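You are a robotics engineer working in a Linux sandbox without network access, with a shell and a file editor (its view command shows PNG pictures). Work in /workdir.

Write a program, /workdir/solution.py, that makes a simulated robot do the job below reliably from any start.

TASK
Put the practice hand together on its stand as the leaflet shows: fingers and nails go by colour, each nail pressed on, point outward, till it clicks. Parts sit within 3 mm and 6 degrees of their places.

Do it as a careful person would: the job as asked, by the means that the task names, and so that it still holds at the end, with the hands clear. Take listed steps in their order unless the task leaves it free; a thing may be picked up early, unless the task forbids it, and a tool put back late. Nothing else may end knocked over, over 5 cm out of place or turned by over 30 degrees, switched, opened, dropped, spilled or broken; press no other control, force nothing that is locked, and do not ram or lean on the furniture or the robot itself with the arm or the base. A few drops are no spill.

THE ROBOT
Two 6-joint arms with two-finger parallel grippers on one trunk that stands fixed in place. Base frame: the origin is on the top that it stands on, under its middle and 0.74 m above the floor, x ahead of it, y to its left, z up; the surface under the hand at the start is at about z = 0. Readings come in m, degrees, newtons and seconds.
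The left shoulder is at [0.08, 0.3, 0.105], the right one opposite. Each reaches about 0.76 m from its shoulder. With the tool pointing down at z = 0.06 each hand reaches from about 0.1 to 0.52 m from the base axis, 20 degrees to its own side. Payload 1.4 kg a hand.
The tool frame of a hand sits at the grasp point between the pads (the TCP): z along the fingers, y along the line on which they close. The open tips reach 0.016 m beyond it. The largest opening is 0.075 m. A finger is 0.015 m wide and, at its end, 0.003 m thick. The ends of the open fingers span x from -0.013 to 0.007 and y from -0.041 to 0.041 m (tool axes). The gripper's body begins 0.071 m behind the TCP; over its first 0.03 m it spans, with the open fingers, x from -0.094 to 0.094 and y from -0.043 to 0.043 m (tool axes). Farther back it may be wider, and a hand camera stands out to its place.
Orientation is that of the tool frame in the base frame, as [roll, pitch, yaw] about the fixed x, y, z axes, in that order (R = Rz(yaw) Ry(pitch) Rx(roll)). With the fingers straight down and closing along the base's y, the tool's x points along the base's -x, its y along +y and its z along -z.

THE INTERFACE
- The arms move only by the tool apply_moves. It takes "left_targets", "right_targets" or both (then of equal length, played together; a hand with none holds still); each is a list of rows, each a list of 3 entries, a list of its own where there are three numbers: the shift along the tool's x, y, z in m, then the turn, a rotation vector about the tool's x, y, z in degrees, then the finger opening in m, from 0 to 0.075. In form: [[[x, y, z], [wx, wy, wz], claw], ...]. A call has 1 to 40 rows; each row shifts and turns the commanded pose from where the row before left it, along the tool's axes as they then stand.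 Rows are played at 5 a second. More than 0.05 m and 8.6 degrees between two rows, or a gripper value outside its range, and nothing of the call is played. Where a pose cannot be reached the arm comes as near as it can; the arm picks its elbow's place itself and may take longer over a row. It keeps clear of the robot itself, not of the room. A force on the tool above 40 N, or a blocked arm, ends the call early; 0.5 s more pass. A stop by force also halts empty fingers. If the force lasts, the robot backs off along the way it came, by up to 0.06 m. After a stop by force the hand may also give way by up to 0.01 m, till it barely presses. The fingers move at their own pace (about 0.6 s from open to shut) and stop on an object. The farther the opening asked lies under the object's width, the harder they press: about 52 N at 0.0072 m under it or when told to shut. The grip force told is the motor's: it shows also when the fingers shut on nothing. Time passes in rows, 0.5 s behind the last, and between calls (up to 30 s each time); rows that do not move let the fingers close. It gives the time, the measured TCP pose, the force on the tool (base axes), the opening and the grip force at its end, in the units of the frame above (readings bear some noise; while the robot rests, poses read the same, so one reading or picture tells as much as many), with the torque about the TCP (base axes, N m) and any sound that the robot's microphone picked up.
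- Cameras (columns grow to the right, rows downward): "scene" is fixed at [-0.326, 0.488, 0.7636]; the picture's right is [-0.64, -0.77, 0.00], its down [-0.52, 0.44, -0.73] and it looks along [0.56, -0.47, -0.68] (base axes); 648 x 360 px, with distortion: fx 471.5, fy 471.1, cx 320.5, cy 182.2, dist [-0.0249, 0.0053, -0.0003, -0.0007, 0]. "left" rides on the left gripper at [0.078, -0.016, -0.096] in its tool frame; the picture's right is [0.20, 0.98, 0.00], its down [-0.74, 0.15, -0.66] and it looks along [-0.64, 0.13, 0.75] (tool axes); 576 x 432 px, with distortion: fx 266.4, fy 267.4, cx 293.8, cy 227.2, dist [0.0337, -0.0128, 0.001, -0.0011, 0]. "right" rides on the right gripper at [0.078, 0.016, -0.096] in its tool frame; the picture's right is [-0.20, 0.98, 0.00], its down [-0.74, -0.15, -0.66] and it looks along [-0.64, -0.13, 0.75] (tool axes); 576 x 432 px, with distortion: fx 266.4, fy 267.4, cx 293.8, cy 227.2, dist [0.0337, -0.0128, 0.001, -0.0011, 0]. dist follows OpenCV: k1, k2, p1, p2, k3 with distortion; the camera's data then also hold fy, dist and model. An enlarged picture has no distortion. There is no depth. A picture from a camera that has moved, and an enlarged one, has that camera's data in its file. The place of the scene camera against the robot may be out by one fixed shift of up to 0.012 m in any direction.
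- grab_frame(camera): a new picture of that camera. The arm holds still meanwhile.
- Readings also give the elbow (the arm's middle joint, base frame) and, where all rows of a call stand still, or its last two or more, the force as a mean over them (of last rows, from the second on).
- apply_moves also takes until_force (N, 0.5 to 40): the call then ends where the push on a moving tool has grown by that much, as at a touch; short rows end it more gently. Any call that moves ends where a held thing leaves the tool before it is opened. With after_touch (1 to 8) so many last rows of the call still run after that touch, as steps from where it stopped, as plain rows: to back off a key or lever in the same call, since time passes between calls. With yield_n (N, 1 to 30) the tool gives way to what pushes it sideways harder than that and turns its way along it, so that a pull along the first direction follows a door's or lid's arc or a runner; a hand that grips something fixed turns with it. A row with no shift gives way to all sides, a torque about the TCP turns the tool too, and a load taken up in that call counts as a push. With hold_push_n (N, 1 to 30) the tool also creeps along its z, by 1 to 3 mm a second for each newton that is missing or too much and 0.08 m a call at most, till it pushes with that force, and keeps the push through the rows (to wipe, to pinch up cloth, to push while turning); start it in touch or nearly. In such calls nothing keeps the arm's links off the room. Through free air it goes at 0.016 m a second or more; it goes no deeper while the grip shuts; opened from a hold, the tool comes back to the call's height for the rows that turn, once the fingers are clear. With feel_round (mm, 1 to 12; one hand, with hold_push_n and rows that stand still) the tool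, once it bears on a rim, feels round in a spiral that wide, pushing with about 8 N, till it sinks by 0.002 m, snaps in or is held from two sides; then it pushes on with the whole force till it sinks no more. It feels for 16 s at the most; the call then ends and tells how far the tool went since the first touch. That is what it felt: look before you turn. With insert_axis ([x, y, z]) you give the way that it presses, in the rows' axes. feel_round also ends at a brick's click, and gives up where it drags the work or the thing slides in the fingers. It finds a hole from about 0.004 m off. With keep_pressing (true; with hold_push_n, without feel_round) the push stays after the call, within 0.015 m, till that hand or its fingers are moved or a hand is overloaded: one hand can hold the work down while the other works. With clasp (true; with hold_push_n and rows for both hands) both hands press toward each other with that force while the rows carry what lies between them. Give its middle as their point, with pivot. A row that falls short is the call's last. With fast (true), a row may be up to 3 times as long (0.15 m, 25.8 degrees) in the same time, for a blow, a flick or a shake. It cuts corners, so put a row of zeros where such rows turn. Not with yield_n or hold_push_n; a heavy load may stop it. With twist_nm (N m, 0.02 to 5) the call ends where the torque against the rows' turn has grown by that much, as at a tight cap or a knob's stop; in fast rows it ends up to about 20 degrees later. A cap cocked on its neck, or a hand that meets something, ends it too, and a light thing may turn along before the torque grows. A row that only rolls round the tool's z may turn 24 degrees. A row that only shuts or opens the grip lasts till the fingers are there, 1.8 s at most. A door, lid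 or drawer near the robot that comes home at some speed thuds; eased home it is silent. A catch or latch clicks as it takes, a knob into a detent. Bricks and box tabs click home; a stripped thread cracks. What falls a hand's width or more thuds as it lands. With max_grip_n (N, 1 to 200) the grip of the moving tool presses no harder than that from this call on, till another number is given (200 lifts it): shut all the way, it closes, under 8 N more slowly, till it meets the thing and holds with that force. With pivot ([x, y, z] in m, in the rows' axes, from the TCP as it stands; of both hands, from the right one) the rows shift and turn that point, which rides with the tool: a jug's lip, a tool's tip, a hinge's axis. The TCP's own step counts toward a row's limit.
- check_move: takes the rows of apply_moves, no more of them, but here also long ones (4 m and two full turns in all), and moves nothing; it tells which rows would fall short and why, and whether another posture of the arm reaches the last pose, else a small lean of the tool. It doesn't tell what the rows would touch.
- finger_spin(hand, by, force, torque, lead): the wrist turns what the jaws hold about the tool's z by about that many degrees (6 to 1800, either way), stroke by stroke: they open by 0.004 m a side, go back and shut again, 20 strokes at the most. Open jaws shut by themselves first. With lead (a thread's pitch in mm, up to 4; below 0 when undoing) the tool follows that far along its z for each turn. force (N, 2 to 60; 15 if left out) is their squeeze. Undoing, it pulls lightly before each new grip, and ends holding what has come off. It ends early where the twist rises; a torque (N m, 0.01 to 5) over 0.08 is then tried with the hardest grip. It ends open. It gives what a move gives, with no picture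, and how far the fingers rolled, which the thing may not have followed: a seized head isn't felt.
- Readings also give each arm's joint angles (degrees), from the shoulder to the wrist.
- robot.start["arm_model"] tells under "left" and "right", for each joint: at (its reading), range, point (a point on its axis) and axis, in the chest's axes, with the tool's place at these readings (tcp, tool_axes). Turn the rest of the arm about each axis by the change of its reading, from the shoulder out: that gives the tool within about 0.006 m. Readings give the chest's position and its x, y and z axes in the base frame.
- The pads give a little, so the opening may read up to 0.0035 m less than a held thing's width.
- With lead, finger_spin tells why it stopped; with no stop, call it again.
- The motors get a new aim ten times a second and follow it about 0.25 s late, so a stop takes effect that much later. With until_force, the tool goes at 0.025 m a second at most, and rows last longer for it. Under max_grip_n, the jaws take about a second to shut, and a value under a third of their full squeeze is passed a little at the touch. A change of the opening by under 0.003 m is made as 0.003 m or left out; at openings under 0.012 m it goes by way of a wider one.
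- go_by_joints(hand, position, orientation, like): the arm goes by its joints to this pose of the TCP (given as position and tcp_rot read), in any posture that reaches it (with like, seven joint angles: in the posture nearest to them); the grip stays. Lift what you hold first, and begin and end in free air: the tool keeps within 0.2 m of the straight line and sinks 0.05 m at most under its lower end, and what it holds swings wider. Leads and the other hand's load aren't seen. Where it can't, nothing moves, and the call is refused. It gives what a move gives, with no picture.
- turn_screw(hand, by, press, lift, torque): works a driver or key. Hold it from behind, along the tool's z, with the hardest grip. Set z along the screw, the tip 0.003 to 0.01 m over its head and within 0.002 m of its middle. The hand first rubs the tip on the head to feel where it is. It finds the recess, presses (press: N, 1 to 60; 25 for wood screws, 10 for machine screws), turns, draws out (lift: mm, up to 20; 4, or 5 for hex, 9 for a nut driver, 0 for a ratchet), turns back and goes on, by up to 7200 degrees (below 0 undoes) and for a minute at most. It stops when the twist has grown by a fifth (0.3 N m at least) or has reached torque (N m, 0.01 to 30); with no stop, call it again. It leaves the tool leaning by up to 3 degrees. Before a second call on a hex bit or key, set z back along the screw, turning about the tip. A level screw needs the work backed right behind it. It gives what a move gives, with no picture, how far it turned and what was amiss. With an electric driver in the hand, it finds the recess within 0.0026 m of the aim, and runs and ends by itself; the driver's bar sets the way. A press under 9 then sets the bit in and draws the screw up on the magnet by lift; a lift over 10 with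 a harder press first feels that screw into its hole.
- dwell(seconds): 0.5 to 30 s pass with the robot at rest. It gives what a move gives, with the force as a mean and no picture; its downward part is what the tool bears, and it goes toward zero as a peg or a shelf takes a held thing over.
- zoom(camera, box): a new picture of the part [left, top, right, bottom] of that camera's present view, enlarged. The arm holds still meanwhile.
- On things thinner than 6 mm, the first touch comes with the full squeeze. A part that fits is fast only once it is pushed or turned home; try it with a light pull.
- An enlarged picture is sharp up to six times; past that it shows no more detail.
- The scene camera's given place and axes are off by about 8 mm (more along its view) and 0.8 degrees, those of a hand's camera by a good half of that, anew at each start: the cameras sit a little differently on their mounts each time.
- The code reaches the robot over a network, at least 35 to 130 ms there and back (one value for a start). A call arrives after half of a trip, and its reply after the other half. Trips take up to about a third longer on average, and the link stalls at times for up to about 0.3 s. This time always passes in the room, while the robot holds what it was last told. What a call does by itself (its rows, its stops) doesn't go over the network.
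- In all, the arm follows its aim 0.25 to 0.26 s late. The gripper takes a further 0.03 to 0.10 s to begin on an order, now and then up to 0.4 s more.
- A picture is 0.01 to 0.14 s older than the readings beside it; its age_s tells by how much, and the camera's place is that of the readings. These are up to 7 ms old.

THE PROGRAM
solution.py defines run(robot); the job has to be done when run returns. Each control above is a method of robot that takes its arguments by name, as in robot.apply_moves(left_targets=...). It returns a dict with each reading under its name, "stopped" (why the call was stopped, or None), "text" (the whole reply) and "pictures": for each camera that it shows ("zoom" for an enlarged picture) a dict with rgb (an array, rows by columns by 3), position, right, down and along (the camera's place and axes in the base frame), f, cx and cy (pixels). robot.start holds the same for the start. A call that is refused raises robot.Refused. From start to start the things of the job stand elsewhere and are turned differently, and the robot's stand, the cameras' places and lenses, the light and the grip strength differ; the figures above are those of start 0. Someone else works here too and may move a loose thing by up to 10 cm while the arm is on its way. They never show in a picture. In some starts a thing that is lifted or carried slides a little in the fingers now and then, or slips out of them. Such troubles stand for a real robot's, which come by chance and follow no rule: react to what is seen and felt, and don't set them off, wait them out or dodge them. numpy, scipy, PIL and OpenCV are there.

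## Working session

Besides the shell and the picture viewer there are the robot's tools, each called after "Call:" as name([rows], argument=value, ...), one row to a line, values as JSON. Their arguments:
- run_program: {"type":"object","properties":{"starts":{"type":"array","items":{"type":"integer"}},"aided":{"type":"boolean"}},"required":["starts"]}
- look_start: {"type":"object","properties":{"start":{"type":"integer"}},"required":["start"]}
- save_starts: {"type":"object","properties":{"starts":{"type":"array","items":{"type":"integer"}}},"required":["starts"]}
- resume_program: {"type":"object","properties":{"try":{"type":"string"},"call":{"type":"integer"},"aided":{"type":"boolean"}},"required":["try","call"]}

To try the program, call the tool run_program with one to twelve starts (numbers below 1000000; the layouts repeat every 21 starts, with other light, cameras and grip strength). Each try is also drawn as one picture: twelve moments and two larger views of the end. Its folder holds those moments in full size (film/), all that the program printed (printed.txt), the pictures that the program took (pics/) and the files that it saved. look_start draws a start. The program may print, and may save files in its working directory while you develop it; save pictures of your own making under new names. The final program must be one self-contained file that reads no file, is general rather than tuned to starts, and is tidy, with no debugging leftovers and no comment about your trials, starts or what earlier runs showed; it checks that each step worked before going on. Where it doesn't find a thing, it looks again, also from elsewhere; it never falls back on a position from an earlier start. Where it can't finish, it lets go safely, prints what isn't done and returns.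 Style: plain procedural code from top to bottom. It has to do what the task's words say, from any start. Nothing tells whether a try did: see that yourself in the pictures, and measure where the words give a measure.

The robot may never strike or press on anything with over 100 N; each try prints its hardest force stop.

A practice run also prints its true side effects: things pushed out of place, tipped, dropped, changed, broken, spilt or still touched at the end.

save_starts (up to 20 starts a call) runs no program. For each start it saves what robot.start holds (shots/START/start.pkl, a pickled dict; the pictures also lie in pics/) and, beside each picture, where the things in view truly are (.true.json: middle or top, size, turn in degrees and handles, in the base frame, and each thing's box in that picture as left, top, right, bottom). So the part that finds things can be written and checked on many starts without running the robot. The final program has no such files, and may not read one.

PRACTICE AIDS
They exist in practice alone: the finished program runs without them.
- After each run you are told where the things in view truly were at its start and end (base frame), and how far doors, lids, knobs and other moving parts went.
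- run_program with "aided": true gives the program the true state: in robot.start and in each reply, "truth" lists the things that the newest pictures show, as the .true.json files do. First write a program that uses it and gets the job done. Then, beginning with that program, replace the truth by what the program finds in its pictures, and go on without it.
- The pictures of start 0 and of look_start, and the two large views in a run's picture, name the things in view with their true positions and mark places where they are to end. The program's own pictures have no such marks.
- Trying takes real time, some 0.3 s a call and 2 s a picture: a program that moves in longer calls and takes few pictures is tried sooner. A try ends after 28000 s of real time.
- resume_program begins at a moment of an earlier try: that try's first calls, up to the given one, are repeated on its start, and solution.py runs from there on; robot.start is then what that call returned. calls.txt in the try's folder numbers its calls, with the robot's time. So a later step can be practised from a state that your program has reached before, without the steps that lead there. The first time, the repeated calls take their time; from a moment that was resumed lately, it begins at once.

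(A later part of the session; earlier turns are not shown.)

```bash
cd /workdir && cat src/60_moving.py src/70_room.py
```

```text
# ---------------------------------------------------------------- moving
# The joints are springs with dry friction: each comes to rest a little short of its aim. How much
# is learnt as the arm moves, and a push is made by leading the aims farther beyond the joints.

def read_pose(reply, side):
    turn = Rotation.from_euler("xyz", reply[side + "_tcp_rot"], degrees=True)
    return frame(turn.as_matrix(), reply[side + "_position"])


def rows_for(arm, aims):
    """Rows that lead from the present aim through joint aims, split where they would be too long."""
    corners = np.vstack([arm.aim, aims])
    tools = links(arm.base, corners)[-1]
    steps = step_between(tools[:-1], tools[1:])
    counts = np.maximum(length(steps[:, :3]) / 0.042, length(steps[:, 3:]) / (7.5 * DEG)).astype(int) + 1
    between = [np.linspace(start, end, count + 1)[1:] for start, end, count in zip(corners, aims, counts)]
    tools = links(arm.base, np.vstack([arm.aim] + between))[-1]
    steps = step_between(np.eye(4), inverse(tools[:-1]) @ tools[1:])
    return [[step[:3].tolist(), (step[3:] / DEG).tolist(), float(arm.grip)] for step in steps]


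def listen(job, reply):
    """Note the time of a reply, and whether the part at hand was heard to click."""
    job.time = reply.get("t", job.time)
    job.part.clicked |= any(sound in str(reply.get("heard", "")) for sound in ("snap", "click"))
    return reply


def renew_aim(job, arm):
    """Rows are steps from the robot's aim, so give it an aim that is known, right where the arm is."""
    aim, arm.adrift = arm.q + USUAL_LEAD, False
    tool = links(arm.base, aim)[-1]
    try:
        reply = job.robot.go_by_joints(
            hand=arm.side, position=tool[:3, 3].tolist(), like=list(arm.angles),
            orientation=Rotation.from_matrix(tool[:3, :3]).as_euler("xyz", degrees=True).tolist())
    except job.robot.Refused as refusal:
        say('REFUSED', refusal)
        return
    arm.aim, arm.lead = aim, USUAL_LEAD
    note_joints(job, arm, joints_for(arm.base, read_pose(reply, arm.side)))
    say('renewed', arm.side, ((arm.aim - arm.q) / DEG).round(2).tolist())


def send(job, arm, aims, **options):
    """Play joint aims in one call, and see that it ran to its end with the load still in the jaws."""
    reply = listen(job, job.robot.apply_moves(**{arm.side + "_targets": rows_for(arm, aims)}, **options))
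    stopped, fell_short = reply["stopped"], "out of reach" in reply["text"]
    reached = joints_for(arm.base, read_pose(reply, arm.side))
    on_the_way = [] if stopped or fell_short else [q for q in aims[:-1] if abs(q[0] - reached[0]) > DEG]
    note_joints(job, arm, np.array(on_the_way + [reached]))
    arm.aim = reached if stopped else aims[-1]
    arm.angles, arm.opening = reply[arm.side + "_joint angles"], max(reply[arm.side + "_opening"], 0.0)
    for each in job.arms:
        each.adrift |= bool(stopped)
    if fell_short and not stopped:
        renew_aim(job, arm)
    if arm.load is not None and ("left the tool" in str(stopped) or arm.opening < arm.width / 2 - 2 * MM):
        body = arm.load
        detach(job, arm, np.zeros(6))
        raise Setback(f"the {body.name} slipped out of the jaws")
    if stopped or fell_short:
        raise Setback(f"the {arm.side} arm stopped short")


def band_of(arm, q):
    """How far friction holds each joint from its aim. The shoulder's grows as the arm stretches out."""
    reach = length((links(arm.base, q)[2][..., :3, 3] - arm.foot)[..., :2])
    return arm.band * np.maximum(reach[..., None] / 0.32, 0.5) ** np.array([0, 1, 0, 0, 0, 0])


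def lead_of(arm, q):
    """How far the aims have to lead the joints, with the weight of the load."""
    if arm.load is None:
        return arm.lead
    return arm.lead + HANDLING[arm.load.kind].weight * point_slopes(arm, arm.load.pose[:3, 3], q)[Z] / STIFFNESS


def learn_friction(arm, turned, ways):
    """Fit the band in which friction holds each joint to where the joint has come to rest."""
    ways = np.where(ways != 0, ways, np.sign(turned) * (np.abs(turned) > 0.1 * DEG))
    lag, band = arm.aim - arm.q - lead_of(arm, arm.q), band_of(arm, arm.q)
    beyond = lag - np.where(ways != 0, ways * band, np.clip(lag, -band, band))
    gain = 0.6 if np.abs(turned).max() < 10 * DEG else 0.3
    arm.lead = np.clip(arm.lead + np.where(ways != 0, gain, 1) * np.clip(beyond, -0.6 * DEG, 0.6 * DEG), -2 * DEG, 2 * DEG)
    arm.band = np.clip(arm.band + 0.15 * ways * beyond * (gain > 0.5), 0.7 * FRICTION_BAND, 1.5 * FRICTION_BAND)


def follow(job, arm, path, free=True):
    """Move through read joint angles, a row for each."""
    aims, ways, before, start = [], np.zeros(6), arm.q, arm.q
    for q in path:
        moving = np.abs(q - before) > 0.02 * DEG
        ways, before = np.where(moving, np.sign(q - before), ways), np.where(moving, q, before)
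        aims.append(q + lead_of(arm, q) + ways * band_of(arm, q))
    for first in range(0, len(aims), 30):
        send(job, arm, aims[first:first + 30])
    if free:
        miss = step_between(*links(arm.base, np.array([path[-1], arm.q]))[-1])
        H.misses.append(np.r_[np.abs(arm.q - start).max(), miss, arm.lead, arm.band, start, path[-1], arm.aim, arm.q, H.t])
        if length(miss[:3]) > 0.02 or length(miss[3:]) > 4 * DEG:
            say('DESYNC', arm.side, mmdeg(miss), 'at', arm.q / DEG)
            renew_aim(job, arm)
            raise Setback(f"the {arm.side} arm was held up")
        learn_friction(arm, arm.q - start, ways)


def line_between(start, end, pace):
    """Poses along a straight line from after its start to its end, at most pace metres apart."""
    step = step_between(start, end)
    count = int(max(1, np.ceil(length(step[:3]) / pace), np.ceil(length(step[3:]) / (5 * DEG))))
    return nudged(start, np.linspace(0, 1, count + 1)[1:, None] * step)


def path_through(arm, tools):
    path = readings_for(arm, np.array(tools))
    if joint_room(path).min() < -JOINT_RESERVE:
        raise Setback(f"the {arm.side} arm cannot reach")
    return path


def glide(job, arm, tool, pace=0.015, free=True):
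    """Move the tool along a straight line."""
    follow(job, arm, path_through(arm, line_between(tool_pose(arm), tool, pace)), free)


def sweep(arm, start, end):
    """Joint angles on the way from start to end, eased at both ends and close enough together to be rows."""
    tools = links(arm.base, np.linspace(start, end, 21))[-1]
    steps = step_between(tools[:-1], tools[1:])
    count = int(20 * max(length(steps[:, :3]).max() / 0.03, length(steps[:, 3:]).max() / (6 * DEG))) + 1
    shares = np.r_[0.4, np.arange(1, count), count - 0.4, count] / count
    return start + shares[:, None] * (end - start)


def point_slopes(arm, spot, q=None):
    """How a spot of the tool moves with each joint (3 x 6), where the arm is or at joint angles q."""
    q = arm.q if q is None else q
    places = carry(links(arm.base, q + np.vstack([np.zeros(6), 1e-6 * np.eye(6)]))[-1], [spot])[:, 0]
    return (places[1:] - places[0]).T / 1e-6


def spot_at(arm, spot):
    return carry(tool_pose(arm), [spot])[0]


def home_in(job, arm, spot, target, tolerance, drop=0.0):
    """Bring a spot of the tool to where the shoulder alone would lower it by drop onto a target.

    The wrist and the shoulder are moved first, since they take the finest steps.
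    """
    lead = arm.lead
    for attempt in range(8):
        slopes = point_slopes(arm, spot)
        miss = target - spot_at(arm, spot) + drop * slopes[:, 1] / slopes[Z, 1]
        if attempt > 2 and length(miss) > 5 * MM:
            arm.lead = lead
            raise Setback(f"something is in the way of the {arm.side} hand")
        shares = (slopes * (0.005, 0.3, 0.005, 1, 1, 0)).T
        turns = shares @ np.linalg.solve(slopes @ shares, miss)
        shifts = np.abs(turns) * length(slopes.T) / tolerance / (1, 6 if drop else 1, 1, 1, 1, 1)
        if shifts.max() < 1:
            return
        follow(job, arm, [arm.q + np.clip(turns, -2 * DEG, 2 * DEG) * (shifts > 0.7)])


def sink(job, arm, depth):
    """Lower the tool by the shoulder alone, which leaves the wrist as it was set. What it meets stops it gently."""
    level, downward = spot_at(arm, TIP)[Z] - depth, -np.eye(6)[1] / point_slopes(arm, TIP)[Z, 1]
    follow(job, arm, np.linspace(arm.q, arm.q + depth * downward, 5)[1:], free=False)
    for _ in range(2):
        short = spot_at(arm, TIP)[Z] - level
        if short > 0.7 * MM:
            send(job, arm, [arm.aim + min(short, 4 * MM) * downward] * 2)


def push(job, arm, tools, spot, force):
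    """Lead the tool through poses while a spot of it pushes with a force in N, given in the base's axes."""
    send(job, arm, path_through(arm, tools) + arm.lead + force @ point_slopes(arm, spot) / STIFFNESS)


def press(job, arm, spot, forces):
    """Push straight down with growing forces until the part clicks, then ease off.

    It also ends where the spot skids aside by more than the wrist's give makes it seem to.
    """
    start = tool_pose(arm)

    def bear(force):
        push(job, arm, [raised(start, spot_at(arm, spot)[Z] - carry(start, [spot])[0, Z])] * 2, spot, -force * UP)
        return spot_at(arm, spot) - carry(start, [spot])[0]

    for force in forces:
        moved = bear(force)
        say(' force', force, moved * 1000)
        if moved[Z] < -0.02 or length(moved[:2]) > (3.5 + 0.3 * force) * MM or job.part.clicked:
            break
    bear(0.4 * force)
    bear(0)


def set_opening(job, arm, opening, force=200):
    """Open or shut the jaws where they are, and wait for them."""
    arm.grip = opening
    send(job, arm, np.tile(arm.q + arm.lead, (2 if force > 60 else 7, 1)), max_grip_n=force)


# ---------------------------------------------------------------- room to move

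MAP_CORNER = np.array([-0.3, -0.9])
MAP_SIZE = np.array([1.3, 1.7])
FINE, COARSE = 2 * MM, 10 * MM
TRAVEL_GAP = 0.018
UNKNOWN_HEIGHT = 0.27


def cells_of(points, cell):
    """The map cells under points, as a pair of index arrays."""
    index = ((points[..., :2] - MAP_CORNER) / cell).astype(np.int32)
    return tuple(np.clip(index[..., axis], 0, round(MAP_SIZE[axis] / cell) - 1) for axis in (X, Y))


def map_points(cell):
    """The middles of all map cells, on the table."""
    xs, ys = (MAP_CORNER[axis] + (np.arange(round(MAP_SIZE[axis] / cell)) + 0.5) * cell for axis in (X, Y))
    return np.stack(np.broadcast_arrays(xs[:, None], ys, 0.0), -1)


def disc(radius):
    """Squared distances from the middle, in cells, and which of them lie within a radius."""
    steps = np.arange(-int(radius), int(radius) + 1)
    squares = steps[:, None] ** 2 + steps ** 2
    return squares, (squares <= radius ** 2).astype(np.uint8)


def height_map(job, ignored):
    """How high the known things stand over each fine cell."""
    points = map_points(FINE)
    heights = np.zeros(points.shape[:2], np.float32)
    for body in job.bodies:
        if body.shape is None or body.pose is None or body.hand or any(body is other for other in ignored):
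            continue
        for faces, corners in zip(body.shape.solids, body.shape.parts):
            rows, columns = cells_of(carry(body.pose, corners), FINE)
            patch = np.s_[rows.min():rows.max() + 1, columns.min():columns.max() + 1]
            planes = faces @ inverse(body.pose)
            levels = -(points[patch] @ planes[:, :3].T + planes[:, 3]) / (planes[:, Z] + 1e-9)
            top, bottom = levels[..., planes[:, Z] > -1e-9].min(-1), levels[..., planes[:, Z] <= -1e-9].max(-1)
            heights[patch] = np.maximum(heights[patch], np.where(top >= bottom, top, 0))
    return heights


def survey_room(job, ignored=()):
    """Height maps that the jaws, the gripper's body and the middles of the links have to stay above.

    The wary ones keep more distance from tall things.
    """
    heights = np.maximum(height_map(job, ignored), np.where(job.known, 0, UNKNOWN_HEIGHT).astype(np.float32))
    step = round(COARSE / FINE)
    squares, reach = disc(LINK_RADIUS / COARSE)
    bulge = np.sqrt(np.maximum(LINK_RADIUS ** 2 - squares * COARSE ** 2, 0))
    jaws = cv2.dilate(heights, disc(1)[1])
    room = Record(heights=heights, jaws=np.where(jaws > 0, jaws, -3 * MM), body=[], links=[])
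    for level in (heights, np.maximum(heights, cv2.dilate(heights * (heights > 0.04), disc(0.02 / FINE)[1]))):
        room.body.append(cv2.dilate(level, disc(4)[1]) + 3 * MM)
        coarse = level.reshape(len(level) // step, step, -1, step).max((1, 3))
        room.links.append(grey_dilation(coarse, footprint=reach, structure=bulge))
    return room


def arm_balls(arm, q):
    """Middles of balls that cover an arm at read joint angles, and its tool's pose.

    Of the balls, the first three lie next to the shoulder and the last three cover the gripper.
    """
    shoulder, elbow, _, neck, tool = true_links(arm, q)
    balls = [carry(shoulder, [(0, 0, z) for z in np.linspace(0, UPPER_ARM, 7)]),
             carry(elbow, [(x, 0, FOREARM[1]) for x in np.linspace(0.03, FOREARM[0], 5)]),
             carry(neck, [(-0.03, 0, 0.03), (0, 0, 0), (0.04, 0, 0)]),
             carry(tool, [(-0.06, 0, -0.08), (0.07, 0, -0.095), (-0.02, 0, -0.045)])]
    return np.concatenate(balls, -2), tool


def clearance(room, arm, q, opening, cargo=None, wide=False):
    """How far an arm at read joint angles (n x 6) stays from things and itself: plainly, and warily (2 x n).

    Cargo is points in the tool frame. With wide, the jaws keep as far away as the gripper's body.
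    """
    balls, tool = arm_balls(arm, q)
    jaws = jaw_points(opening) if cargo is None else np.vstack([jaw_points(opening), cargo])
    tests = [(balls[:, 3:-3], room.links, COARSE), (carry(tool, GRIPPER_POINTS), room.body, FINE),
             (carry(tool, jaws), room.body if wide else [room.jaws] * 2, FINE)]
    tests = [(points[..., Z], maps, cells_of(points, cell)) for points, maps, cell in tests]
    gaps = np.min([[(levels - heights[cells]).min(-1) for heights in maps] for levels, maps, cells in tests], 0)
    from_upper_arm = length(balls[:, -3:, None] - balls[:, None, :5]).min((1, 2)) - 1.8 * LINK_RADIUS
    from_other_shoulder = length((balls - arm.foot * (1, -1, 1))[..., :2]).min(-1) - 2.7 * LINK_RADIUS
    return np.minimum(gaps, np.minimum(from_upper_arm, from_other_shoulder))


def other_arm(job, arm):
    return next(each for each in job.arms if each is not arm)


def travel_gaps(job, room, arm, q):
    """How far an arm at read joint angles (n x 6) stays from things and from the other arm (2 x n)."""
    other = other_arm(job, arm)
    apart = length(arm_balls(arm, q)[0][:, :, None] - arm_balls(other, other.q)[0]).min((1, 2)) - 2.6 * LINK_RADIUS
    cargo = None if arm.load is None else carry(arm.load.pose, arm.load.shape.points)
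    return np.minimum(apart, clearance(room, arm, q, max(arm.opening, arm.grip), cargo, True))


def plan_travel(job, arm, goal):
    """Read joint angles to sweep through, so as to reach a goal without touching anything; or None."""
    room, ends = survey_room(job), np.array([arm.q, goal])
    end_tips, end_gaps = links(arm.base, ends)[-1][:, :3, 3], travel_gaps(job, room, arm, ends)

    def open_way(start, end):
        """The gap may shrink toward the two ends of the whole way, as far as it is small there."""
        q = np.linspace(start, end, int(np.abs(end - start).max() / (1.5 * DEG)) + 3)
        away = length(links(arm.base, q)[-1][:, None, :3, 3] - end_tips)
        needed = np.minimum((end_gaps[..., None, :] + 0.15 * away).min(-1) - 2 * MM, TRAVEL_GAP)
        needed[1] = np.where(((away < 0.08) & (end_gaps[1] < end_gaps[0])).any(-1), -1, needed[1])
        return bool((travel_gaps(job, room, arm, q) > needed).all())

    if open_way(*ends):
        return [goal]
    count = 1000
    stops = arm.q + job.random.choice([0, 0, 0.25, 0.5, 0.75, 1, 1], (count, 1)) * (goal - arm.q)
    stops += job.random.uniform(0, 1, (count, 1)) ** 2 * (0, 1, 1, 1, 0, 0) * (PERCH - stops)
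    stops += job.random.normal(0, 12 * DEG, (count, 6)) * job.random.uniform(0, 1.5, (count, 1))
    stops = stops[(joint_room(stops) > 0) & (travel_gaps(job, room, arm, stops)[0] > TRAVEL_GAP)]
    trees = [[[end]] for end in ends]
    for stop in stops[np.argsort(effort(stops - arm.q) + effort(stops - goal))[:400]]:
        joins = []
        for tree in trees:
            nearest = sorted(tree[1:], key=lambda way: effort(way[-1] - stop))[:2]
            joins.append(next((way for way in tree[:1] + nearest if open_way(way[-1], stop)), None))
            tree += [joins[-1] + [stop]] if joins[-1] else []
        if all(joins):
            return joins[0][1:] + [stop] + joins[1][::-1]
    return None


def effort(turns):
    return length(turns * (1, 1.5, 1, 0.6, 0.5, 0.3))


def pass_through(job, arm, stops):
    if arm.adrift:
        renew_aim(job, arm)
    follow(job, arm, np.vstack([sweep(arm, start, end) for start, end in zip([arm.q] + stops, stops)]))


def travel(job, arm, goal):
    """Go to read joint angles through free air."""
    stops = plan_travel(job, arm, goal)
    if stops is None:
        raise Setback(f"the {arm.side} arm finds no free way")
    pass_through(job, arm, stops)


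def parking(arm):
    """Drawn up and turned a little outward, away from the other arm's work."""
    return PERCH + (np.sign(arm.foot[Y]) * 25 * DEG, 0, 0, 0, 0, 0)


def park(job, arm):
    if arm.load is None and np.abs(arm.q - parking(arm)).max() > 3 * DEG:
        travel(job, arm, parking(arm))


def take_vantage(job, arm, points, distance, used=(), steepness=50 * DEG):
    """Go to where an arm's camera sees points from about a distance and from none of the used directions."""
    count, middle, room = 5000, points.mean(0), survey_room(job)
    turns, tilts, leans, across, up, away = job.random.uniform(
        (-np.pi, -1.2, -1.1, -0.4, -0.6, 0.8), (np.pi, 0.6, 1.1, 0.4, -0.25, 1.6), (count, 6)).T
    axes = spin(Z, turns) @ DOWN @ spin(Y, tilts) @ spin(X, leans)
    sights = unit(np.c_[across, up, np.ones(count)]) * (away * distance)[:, None]
    tools = shift(*(middle - carry(axes @ arm.camera.pose, sights[:, None])[:, 0]).T) @ axes
    q = readings_for(arm, tools)
    usable = joint_room(q) > 0
    usable[usable] = travel_gaps(job, room, arm, q[usable])[1] > 0.03
    q, away, eyes = q[usable], away[usable], (tools[usable] @ arm.camera.pose)[:, :3, 3]
    directions = unit(eyes - middle)
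    costs = 0.3 * effort(q - arm.q) + 2 * np.abs(away - 1) + 2 * np.abs(np.arcsin(directions[:, Z]) - steepness)
    costs += sum(3 * np.exp(-(length(directions - direction) / 0.6) ** 2) for direction in used)
    for k in np.argsort(costs)[:30]:
        stops = in_sight(job, eyes[k], middle + [(0, 0, 0.03)], [arm.jaws]).all() and plan_travel(job, arm, q[k])
        if stops:
            pass_through(job, arm, stops)
            return directions[k]
    return None
```

```bash
cd /workdir && cat src/74_spotting.py src/75_finding.py
```

```text
# ---------------------------------------------------------------- spotting things by their colours

# By sort of surface: its hue, how far that may be off, and its least and most saturation.
HUES = {"red": (358, 13, 0.5, 1), "yellow": (46, 11, 0.48, 1), "green": (143, 25, 0.38, 1), "blue": (219, 18, 0.45, 1),
        "purple": (277, 22, 0.35, 1), "skin": (21, 12, 0.17, 0.68), "table": (112, 50, 0.07, 0.33)}
TABLE_TINT = np.array([-0.14, 0, -0.16])


def rays_of(view, pixels):
    """The directions, in the base's axes, in which pixels look."""
    flat = (pixels - view.centre) / view.focal
    return unit(np.concatenate([flat, np.ones(flat.shape[:-1] + (1,))], -1)) @ view.pose[:3, :3].T


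def on_level(eye, rays, heights):
    """Where rays from an eye come down to heights."""
    return eye + rays * ((heights - eye[Z]) / np.minimum(rays[..., Z], -0.02))[..., None]


def hidden_by_arms(job, view, step=8):
    """Which pixels of a view look at an arm or at what it holds."""
    columns, rows = (np.arange(step / 2, size, step) for size in view.size)
    eye, rays = view.pose[:3, 3], rays_of(view, np.stack(combinations(rows, columns)[::-1], -1))
    hidden = ~in_sight(job, eye, on_level(eye, rays, 0), [body for body in job.bodies if not body.hand], 3 * MM)
    for arm in job.arms:
        balls = arm_balls(arm, arm.q)[0][:-6 if arm is view.camera.hand else None] - eye
        hidden |= (rays @ balls.T > np.sqrt(np.maximum(length(balls) ** 2 - LINK_RADIUS ** 2, 0))).any(-1)
    return cv2.resize(hidden.reshape(len(rows), -1).astype(np.uint8), view.size.tolist(), interpolation=cv2.INTER_NEAREST) > 0


def balance_camera(view, pixels):
    """Take a camera's colour cast and brightness from those of some pixels that show the green table."""
    tints = np.log((pixels + 1e-3) / (pixels[:, 1:2] + 1e-3))
    table = (tints.sum(1) < -0.17) & (tints[:, 0] < 0.03) & (tints > -0.5).all(1) & (pixels[:, 1] > 0.22) & (pixels[:, 1] < 0.93)
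    if table.mean() > 0.15:
        view.camera.gains = np.exp(TABLE_TINT - np.median(tints[table], 0)).astype(np.float32)
        view.camera.brightness = np.median(pixels[table, 1])


def signs_in(job, view):
    """For each sort of surface a picture that is 1 where it shows, -1 where it does not, and 0 where that is open."""
    shows = ~hidden_by_arms(job, view)
    balance_camera(view, view.image[::5, ::5][shows[::5, ::5]])
    hue, saturation, value = cv2.split(cv2.cvtColor(view.image * view.camera.gains, cv2.COLOR_RGB2HSV))
    value /= view.camera.brightness
    sorts = {sort: (np.abs((hue - middle + 180) % 360 - 180) < off) & (saturation > least) & (saturation <= most) & (value > 0.25)
             for sort, (middle, off, least, most) in HUES.items()}
    sorts["dark"] = (value < 0.4) | (value < 0.68) & ~sorts["table"] & (saturation < 0.35)
    sorts["bright"] = (value > 0.8) & (saturation < 0.2) & ~sorts["table"]
    signs = {sort: cv2.GaussianBlur((2 * mask.astype(np.float32) - 1) * shows, (0, 0), 1) for sort, mask in sorts.items()}
    for sign in signs.values():
        sign[[0, -1]] = sign[:, [0, -1]] = 0
    return signs


def rub_out(view, signs, body, pose):
    """Take the leaflet, or a part's coloured marks, out of the signs, so that nothing else is taken for them."""
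    patches = [(part.corners, [part.sort]) for part in body.shape.marks if part.sort in COLOURS]
    for corners, sorts in [(body.shape.corners, signs)] if body.kind == "leaflet" else patches:
        seen = carry(inverse(view.pose) @ pose, corners)
        if seen[:, Z].min() > 0.02:
            hull = cv2.convexHull(project(view, seen).astype(np.int32))
            for sort in sorts:
                cv2.fillConvexPoly(signs[sort], hull, 0)
                cv2.polylines(signs[sort], [hull], True, 0, int(6 * MM * view.focal / seen[:, Z].mean()) + 1)


def likeness(view, signs, probes, poses):
    """How well a view bears out some groups of probes at each of many poses, from -1 to 1."""
    before_camera = (inverse(view.pose) @ poses).astype(np.float32)
    groups = [group.sign * sample(signs[group.sort], project(view, carry(before_camera, group.points))) for group in probes]
    scores = [group.mean(-1) / np.maximum((group != 0).mean(-1), 0.7) for group in groups]
    return 0.7 * np.mean(scores, 0) + 0.3 * np.min(scores, 0)


def spot(job, view, signs, body, tilt=0.0):
    """The pose of a body that a view bears out best, and how well. It may be tilted by some degrees."""
    probes, size = body.shape.probes, radius_of(body)
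    _, blobs, stats, _ = cv2.connectedComponentsWithStats((signs[probes[0].sort] > 0.5).astype(np.uint8))
    if not blobs.any():
        return None, 0.0
    count, chances = int(4e5 * size), np.maximum(stats[blobs[blobs > 0], cv2.CC_STAT_AREA], 100) ** -0.8
    pixels = job.random.choice(np.argwhere(blobs)[:, ::-1], count, p=chances / chances.sum())
    poses = spin(Z, job.random.uniform(-np.pi, np.pi, count)) @ rests_of(body)[0]
    points = carry(poses, job.random.choice(probes[0].points, (count, 1)))[:, 0]
    poses[:, :3, 3] += on_level(view.pose[:3, 3], rays_of(view, pixels), points[:, Z]) - points
    poses = poses[job.table[cells_of(poses[:, :3, 3], FINE)]]
    if not len(poses):
        return None, 0.0
    for share in np.geomspace(1, 0.15, 7):
        scores = likeness(view, signs, probes[:2] if share > 0.6 else probes, poses)
        kept = poses[np.argsort(-scores)[:int(40 * share)]]
        steps = job.random.normal(0, share, (30 * len(kept), 6)) * (size / 8, size / 8, 0, tilt * DEG, tilt * DEG, 0.15)
        poses = np.vstack([kept, nudged(np.repeat(kept, 30, 0), steps)])
    scores = likeness(view, signs, probes, poses)
    return poses[scores.argmax()], scores.max()


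def hull_map(points, margin):
    """Which fine cells lie within a margin of the convex hull of points."""
    inside = np.zeros(map_points(FINE).shape[:2], np.uint8)
    cv2.fillConvexPoly(inside, cv2.convexHull(np.stack(cells_of(points, FINE)[::-1], -1)), 1)
    return cv2.distanceTransform(1 - inside, cv2.DIST_L2, 5) * FINE <= margin


def map_table(job, view, signs):
    """Widen the table, as far as it is known, by the green that a view shows from not too flat an angle."""
    points = map_points(FINE)
    green = (sample(signs["table"], pixels_of(view, points)) > 0.9) & (unit(view.pose[:3, 3] - points)[..., Z] > 0.4)
    green &= np.min([length(points - arm.foot) for arm in job.arms], 0) < 0.9
    green = cv2.morphologyEx(green.astype(np.uint8), cv2.MORPH_OPEN, disc(8)[1], borderValue=0) > 0
    job.table = hull_map(points[green | job.table], 0)
    job.table[[0, -1]] = job.table[:, [0, -1]] = False


def map_free_space(job):
    """Once the leaflet is found, nothing else that is tall is taken to stand among the parts or close round them."""
    feet = np.array([arm.foot for arm in job.arms])
    low = [corners_of(body) for body in job.things if body is not job.leaflet and body.pose is not None]
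    job.known = hull_map(feet, 0.12)
    if low and job.leaflet.pose is not None:
        job.known = hull_map(np.vstack(low), 0.2) | hull_map(np.vstack(low + [feet]), 0.12)


# ---------------------------------------------------------------- finding things

NAIL_AT_REST = shift(z=5.9 * MM) @ spin(X, -24 * DEG)
NAIL_AREA = 350 * MM ** 2
VIEW_NOISE = np.diag(spread(0.7, 0.7, 0.7, 0.4, 0.4, 0.4) ** 2)


def rests_of(body):
    """The ways in which a thing can lie on a level top, the usual one first."""
    rolls = {"nail": ((42, 5), (170, 6.2)), "finger": ((85, 8.6), (145, 14.5))}.get(body.kind, ())
    rolled = [shift(z=height * MM) @ spin(Y, side * roll * DEG) for roll, height in rolls for side in (-1, 1)]
    return [NAIL_AT_REST, shift(z=TAB_DEPTH * MM)] + rolled if body.kind == "nail" else [np.eye(4)] + rolled


def floors_under(job, point):
    """The heights of the level tops that a part round a point may lie on."""
    floors = [0.0]
    for body, height in ((job.stand, PLATE_TOP), (job.holder, HOLDER_TOP)):
        if body.pose is not None:
            outside = (np.abs(carry(inverse(body.pose), [point])[0]) - body.shape.corners.max(0))[:2].max()
            floors = floors * bool(outside > -0.015) + [height * MM] * bool(outside < 0.015)
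    return floors


def resting_poses(job, body, point, turn):
    """The poses in which a thing can lie over a point with its y axis turned by an angle."""
    floors = floors_under(job, point) if body.parent else [0.0]
    rests = [raised(rest, floor) for floor in floors for rest in rests_of(body)]
    if body.kind == "nail" and HOLDER_TOP * MM in floors:
        rests.append(shift(z=POST_TOP * MM))
    return shift(*point[:2]) @ spin(Z, turn) @ np.array(rests)


def settle(job, body):
    """Take in that a thing which was seen in its seat, or lying as usual on a top, is borne by it."""
    if body.seated:
        learn(job, body.parent, body, body.seat, HANDLING[body.kind].fit)
        return
    rests = resting_poses(job, body, body.pose[:3, 3], heading(body.pose))
    misses = length((step_between(body.pose, rests) / spread(1, 1, 4, *[13 if body.kind == "nail" else 4] * 2, 1))[:, 2:5])
    rest = rests[misses.argmin()]
    if misses.min() < 1:
        tilt = 5 if body.kind == "nail" or rest[Z, Z] < 0.9 else 0.2
        learn(job, job.trunk, body, rest, certainty(np.inf, np.inf, 0.2 + tilt / 10, tilt, tilt, np.inf))


def guesses_at(job, view, body, pose):
    """The ways in which a thing can lie so as to show where it was spotted."""
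    turns = heading(pose) + np.pi * np.arange(2 if body.kind in ("stand", "holder", "nail") else 1)
    if body is job.stand and job.palm.seated:
        turns = turns[np.cos(turns - heading(body.pose)) > 0]
    poses = np.vstack([resting_poses(job, body, pose[:3, 3], turn) for turn in turns])
    middle, *others = carry(np.vstack([[pose], poses]), body.shape.probes[0].points).mean(1)
    sight = middle - view.pose[:3, 3]
    poses[:, :3, 3] += middle - others + np.outer((others - middle)[:, Z] / min(sight[Z], -0.03), sight)
    return list(poses)


def fit_views(job, views, body, pose, spreads):
    """Fit a guess at a body's pose to one view after another. Its score is the mean quality of the fits."""
    covariance, score, fit = np.diag(spreads ** 2), 0.0, None
    for view in views:
        axes = block_diag(*[view.pose[:3, :3]] * 2)
        fit = fit_outline(job, view, body, inverse(view.pose) @ pose, axes.T @ covariance @ axes + VIEW_NOISE)
        if fit:
            information = tempered(fit)
            information = axes @ np.linalg.solve(np.eye(6) + information @ VIEW_NOISE, information) @ axes.T
            gain = covariance @ np.linalg.solve(np.eye(6) + information @ covariance, information)
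            pose = nudged(pose, gain @ step_between(pose, view.pose @ fit.seen))
            covariance = covariance - gain @ covariance
            score += (fit.quality - 0.005 * fit.surprise ** 2) / len(views)
    sound = bool(fit) and fit.match > 0.55 and fit.count > 0.2 * sum(part.count for part in body.shape.marks)
    return Record(pose=pose, score=score, fit=fit, sound=sound)


def best_of(guesses):
    """The best guess, with its lead over those that are turned much otherwise."""
    best = max(guesses, key=lambda guess: guess.score)
    rivals = [guess.score for guess in guesses if length(step_between(best.pose, guess.pose)[3:]) > 25 * DEG]
    best.lead = best.score - max(rivals, default=0)
    return best


def evidence_in(job, view, body, middle):
    """A smaller copy of a view that tells for each pixel what it counts for a nail's shell, or its tab, to lie there."""
    small = Record(pose=view.pose, focal=view.focal / 3, centre=(view.centre - 1) / 3, size=view.size // 3)
    colour, table = (cv2.resize(view.signs[sort], small.size.tolist(), interpolation=cv2.INTER_AREA)
                     for sort in (body.colour, "table"))
    eye, rays = view.pose[:3, 3], rays_of(small, np.moveaxis(np.indices(small.size), 0, -1).swapaxes(0, 1))
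    shows = in_sight(job, eye, eye + length(middle - eye) * rays.reshape(-1, 3), [body] + [arm.jaws for arm in job.arms])
    share = (shows.reshape(colour.shape) | (colour > 0)) * (length(middle - eye) / small.focal) ** 2 / NAIL_AREA
    small.worths = np.array([np.maximum(colour, 0.5 * colour), -0.7 * (colour + np.maximum(table, 0))]) * share
    return small


def coverage(evidence, body, poses):
    """How well a nail's shell and tab, drawn at each of some poses, cover what the views show of them."""
    scores = np.zeros(len(poses))
    for small in evidence:
        before_camera = inverse(small.pose) @ poses
        outlines = [(16 * project(small, carry(before_camera, part))).astype(np.int32) for part in body.shape.parts]
        for k, pose in enumerate(before_camera):
            canvas = np.full(small.worths.shape[1:], 2, np.uint8)
            for part in (0, 1) if pose[:3, Z] @ pose[:3, 3] > 0 else (1, 0):
                cv2.fillConvexPoly(canvas, cv2.convexHull(outlines[part][k]), part, cv2.LINE_8, 4)
            scores[k] += small.worths[0][canvas == 0].sum() + small.worths[1][canvas == 1].sum()
    return scores / len(evidence)


def ray_to_nail(view, body):
    """The direction in which a view shows the middle of a nail's patch of colour."""
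    pixels = np.argwhere(view.signs[body.colour] > 0.5)[:, ::-1]
    sight = view.spotted[:3, 3] - view.pose[:3, 3]
    pixels = pixels[length(np.cross(rays_of(view, pixels), sight)) < 0.022]
    return rays_of(view, np.array(cv2.minAreaRect(pixels.astype(np.float32))[0]))


def fit_nail(job, views, body):
    """A nail may lie anyhow, so try it in all attitudes where the views' lines of sight to it cross."""
    across = np.array([np.eye(3) - np.outer(ray, ray) for ray in (ray_to_nail(view, body) for view in views)])
    middle = np.linalg.lstsq(np.vstack(across), np.hstack([each @ view.pose[:3, 3] for each, view in zip(across, views)]), None)[0]
    evidence = [evidence_in(job, view, body, middle) for view in views]
    turns, pitches, rolls = combinations(np.arange(0, 360, 30), (-24, 0, 24), np.arange(0, 360, 45))
    poses = shift(*middle) @ spin(Z, turns * DEG) @ spin(X, pitches * DEG) @ spin(Y, rolls * DEG) @ shift(z=-3 * MM)
    poses = poses[np.argsort(-coverage(evidence, body, poses))[:24]]
    for share in np.geomspace(1, 0.3, 6):
        steps = job.random.normal(0, share, (len(poses), 8, 6)) * spread(1.5, 1.5, 1.5, 8, 8, 6) * (np.arange(8) > 0)[:, None]
        trials = nudged(poses[:, None], steps)
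        scores = coverage(evidence, body, trials.reshape(-1, 4, 4)).reshape(len(poses), -1)
        poses = trials[np.arange(len(poses)), scores.argmax(1)]
    guesses, spreads = [], spread(2, 2, 2, 9, 9, 8)
    for pose in poses[np.argsort(-scores.max(1))[:8]]:
        guess = fit_views(job, views, body, fit_views(job, views, body, pose, spreads).pose, spreads)
        guess.score += 2 * coverage(evidence, body, guess.pose[None])[0]
        guesses.append(guess)
    return best_of(guesses)


def adopt(job, view, body, guess, spreads):
    """Take a fitted guess for a thing's pose. What sits on the thing is taken to have gone along with it."""
    assume(job, body, guess.pose, spreads)
    if body.parent is None:
        body.pose = resting_poses(job, body, guess.pose[:3, 3], heading(guess.pose))[0]
    learn(job, view.camera, body, guess.fit.seen, tempered(guess.fit))
    view.pose = place_of(view.camera)
    for part in family_of(job, body)[1:]:
        if length(offset_of(part)[:3]) > 4 * MM:
            rebase(job, part, lambda changes: place_of(part.parent, changes) @ part.seat, spread(1, 1, 0.3, 1, 1, 3))
            part.seen = False


def glimpse(job, view, signs, body):
    """Look all over a wide view for a thing, and note where it lies if it shows better than it did before."""
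    pose, score = spot(job, view, signs, body)
    if score > max(0.7 if body.kind == "nail" else 0.3, body.likeness - 0.1):
        spreads = spread(3, 3, 0.5, 1, 1, 4) * (1 + 5 * radius_of(body))
        guess = best_of([fit_views(job, [view], body, start, spreads) for start in guesses_at(job, view, body, pose) if start[Z, Z] > 0.9])
        say('glimpse', body.name, '%.2f' % score, guess.sound, guess.fit and '%.2f %d' % (guess.fit.match, guess.fit.count), euler(guess.pose))
        if guess.sound or guess.fit and (body.kind == "nail" or body.parent and score > 0.6):
            adopt(job, view, body, guess, spread(50, 50, 3, 3, 3, 10) if body.parent else spread(50, 50, 0.3, 0.3, 0.3, 10))
            body.likeness = score
    if score > 0.4:
        rub_out(view, signs, body, pose)


def survey(job, view):
    """Learn from the things that a wide view shows where they were expected, and look all over it for the others."""
    signs = signs_in(job, view)
    map_table(job, view, signs)
    for body in job.things:
        if body.hand:
            continue
        sure = body.seen or body.likeness and body.kind != "nail"
        if not (sure and observe(job, view, body)):
            if body.pose is not None and likeness(view, signs, body.shape.probes[:1], body.pose) < -0.5:
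                body.seen, body.likeness = False, 0.0
            if not body.seen and (not body.seated or body is job.palm):
                glimpse(job, view, signs, body)
        if body.pose is not None:
            rub_out(view, signs, body, body.pose)
    map_free_space(job)


def go_to_look(job, points, distance, used, steepness):
    """Bring the better placed hand's camera to look at points from a new side. A hand with a load is preferred."""
    def cost(arm):
        away = length(points.mean(0) - arm.foot)
        return abs(away - 0.35) + 0.2 * tool_pose(arm)[Z, 3] - (arm.load is not None)

    for arm in sorted(job.arms, key=cost):
        park(job, other_arm(job, arm))
        direction = take_vantage(job, arm, points, distance, used, steepness)
        if direction is not None:
            used.append(direction)
            return arm.camera
    raise Setback("neither hand can look there")


def sight_of(job, camera, body, pose, margin):
    """An enlarged view of where a thing is thought to be, with its signs and with where the thing was spotted in it."""
    view = view_of(job, camera, carry(pose, body.shape.corners), margin)
    view.signs = signs_in(job, view)
    for other in job.things:
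        if other is not body and other.pose is not None:
            rub_out(view, view.signs, other, place_of(other))
    view.spotted, score = spot(job, view, view.signs, body, 6 * (body.kind == "palm"))
    view.shows = score > 0.4
    return view


def examine(job, body):
    """Go near where a thing is thought to be, and look at it from new sides until it is clear how it lies."""
    is_nail, pose, used, views, poses = body.kind == "nail", body.pose, [], [], [body.pose]
    if body.parent and body.parent.pose is not None and length(offset_of(body)[:3]) < 0.03:
        poses.append(seat_of(body))
    for left in (3, 2, 1, 0):
        camera = go_to_look(job, carry(pose, body.shape.corners), 0.17 + radius_of(body), used, (45 if is_nail else 55) * DEG)
        doubt = 0 if views else doubt_of(job, camera, body)
        view = sight_of(job, camera, body, pose, 0.02 + 2 * doubt)
        if view.shows and doubt > radius_of(body) / 3:
            view = sight_of(job, camera, body, view.spotted, 0.02)
        if not view.shows and (is_nail or not body.seated):
            if left < 3 and not views:
                return False
            continue
        views.append(view)
        if is_nail and len(views) == 1:
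            pose = view.spotted
            continue
        if is_nail:
            guess = fit_nail(job, views, body)
            clear = guess.sound and guess.score > 1.1 and guess.lead > 0.06 * left
        else:
            poses += guesses_at(job, view, body, view.spotted) + [view.spotted] if view.shows else []
            spreads = spread(2, 2, 2, 7, 7, 6) if body.parent else spread(2, 2, 0.2, 0.5, 0.5, 3)
            guess = best_of([fit_views(job, views[-2:], body, start, spreads) for start in poses[:2] + poses[:1:-1][:12]])
            clear = guess.sound and (len(views) > 1 or guess.fit.match > 0.75)
        say('examine', body.name, clear, '%.2f lead %.2f' % (guess.score, guess.lead), euler(guess.pose), tr(body))
        show(job, view, body, guess)
        pose = guess.pose
        if clear:
            adopt(job, view, body, guess, spread(4, 4, 3, 3, 3, 4) if body.parent else spread(10, 10, 0.3, 0.3, 0.3, 5))
            body.seen, body.likeness, body.seated = True, 1.0, in_seat(body)
            look_round(job, camera, body)
            settle(job, body)
            return True
    return False


def look_round(job, camera, body):
    """Look also at the things that lie close enough to a loose part to be in the jaws' way."""
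    for other in job.things if body.parent and not body.seated else ():
        if other is not body and other.pose is not None and not other.hand:
            if gap_to_solids(other.shape.solids, carry(inverse(other.pose), corners_of(body))).min() < 0.02:
                look_at(job, camera, other)


def search(job, last_place):
    """Survey one wide view after another: round the last known place, from the scene camera, and from all over."""
    places, used = map_points(0.05).reshape(-1, 3), []
    reach = np.min([length(places - arm.foot) for arm in job.arms], 0)
    places = places[(reach < 0.65) & (reach > 0.12) & (places[:, X] > 0.05)]
    promise = np.exp(-length(places - (places.mean(0) if last_place is None else last_place)) / 0.25)
    for turn in range(10):
        if turn % 5 == (last_place is not None):
            for arm in job.arms:
                park(job, arm)
            survey(job, wide_view(job, job.scene, 3))
        else:
            target = places[(promise * (job.table[cells_of(places, FINE)] + 0.1)).argmax()]
            promise *= 1 - 0.9 * np.exp(-(length(places - target) / 0.2) ** 2)
            try:
                camera = go_to_look(job, target[None], 0.33 if job.known[cells_of(target, FINE)] else 0.5, used, 65 * DEG)
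            except Setback:
                continue
            survey(job, wide_view(job, camera, 2))
        yield


def find(job, body):
    """See a thing from near, searching for it if it is not where it was."""
    if body.likeness and examine(job, body):
        return
    if body.seated:
        body.parent.seen = False
        find(job, body.parent)
        if examine(job, body):
            return
    body.likeness, body.seated = 0.0, False
    for _ in search(job, None if body.pose is None else body.pose[:3, 3]):
        if body.likeness and examine(job, body):
            return
        body.likeness = 0.0
    raise Setback(f"the {body.name} is nowhere to be seen")
```

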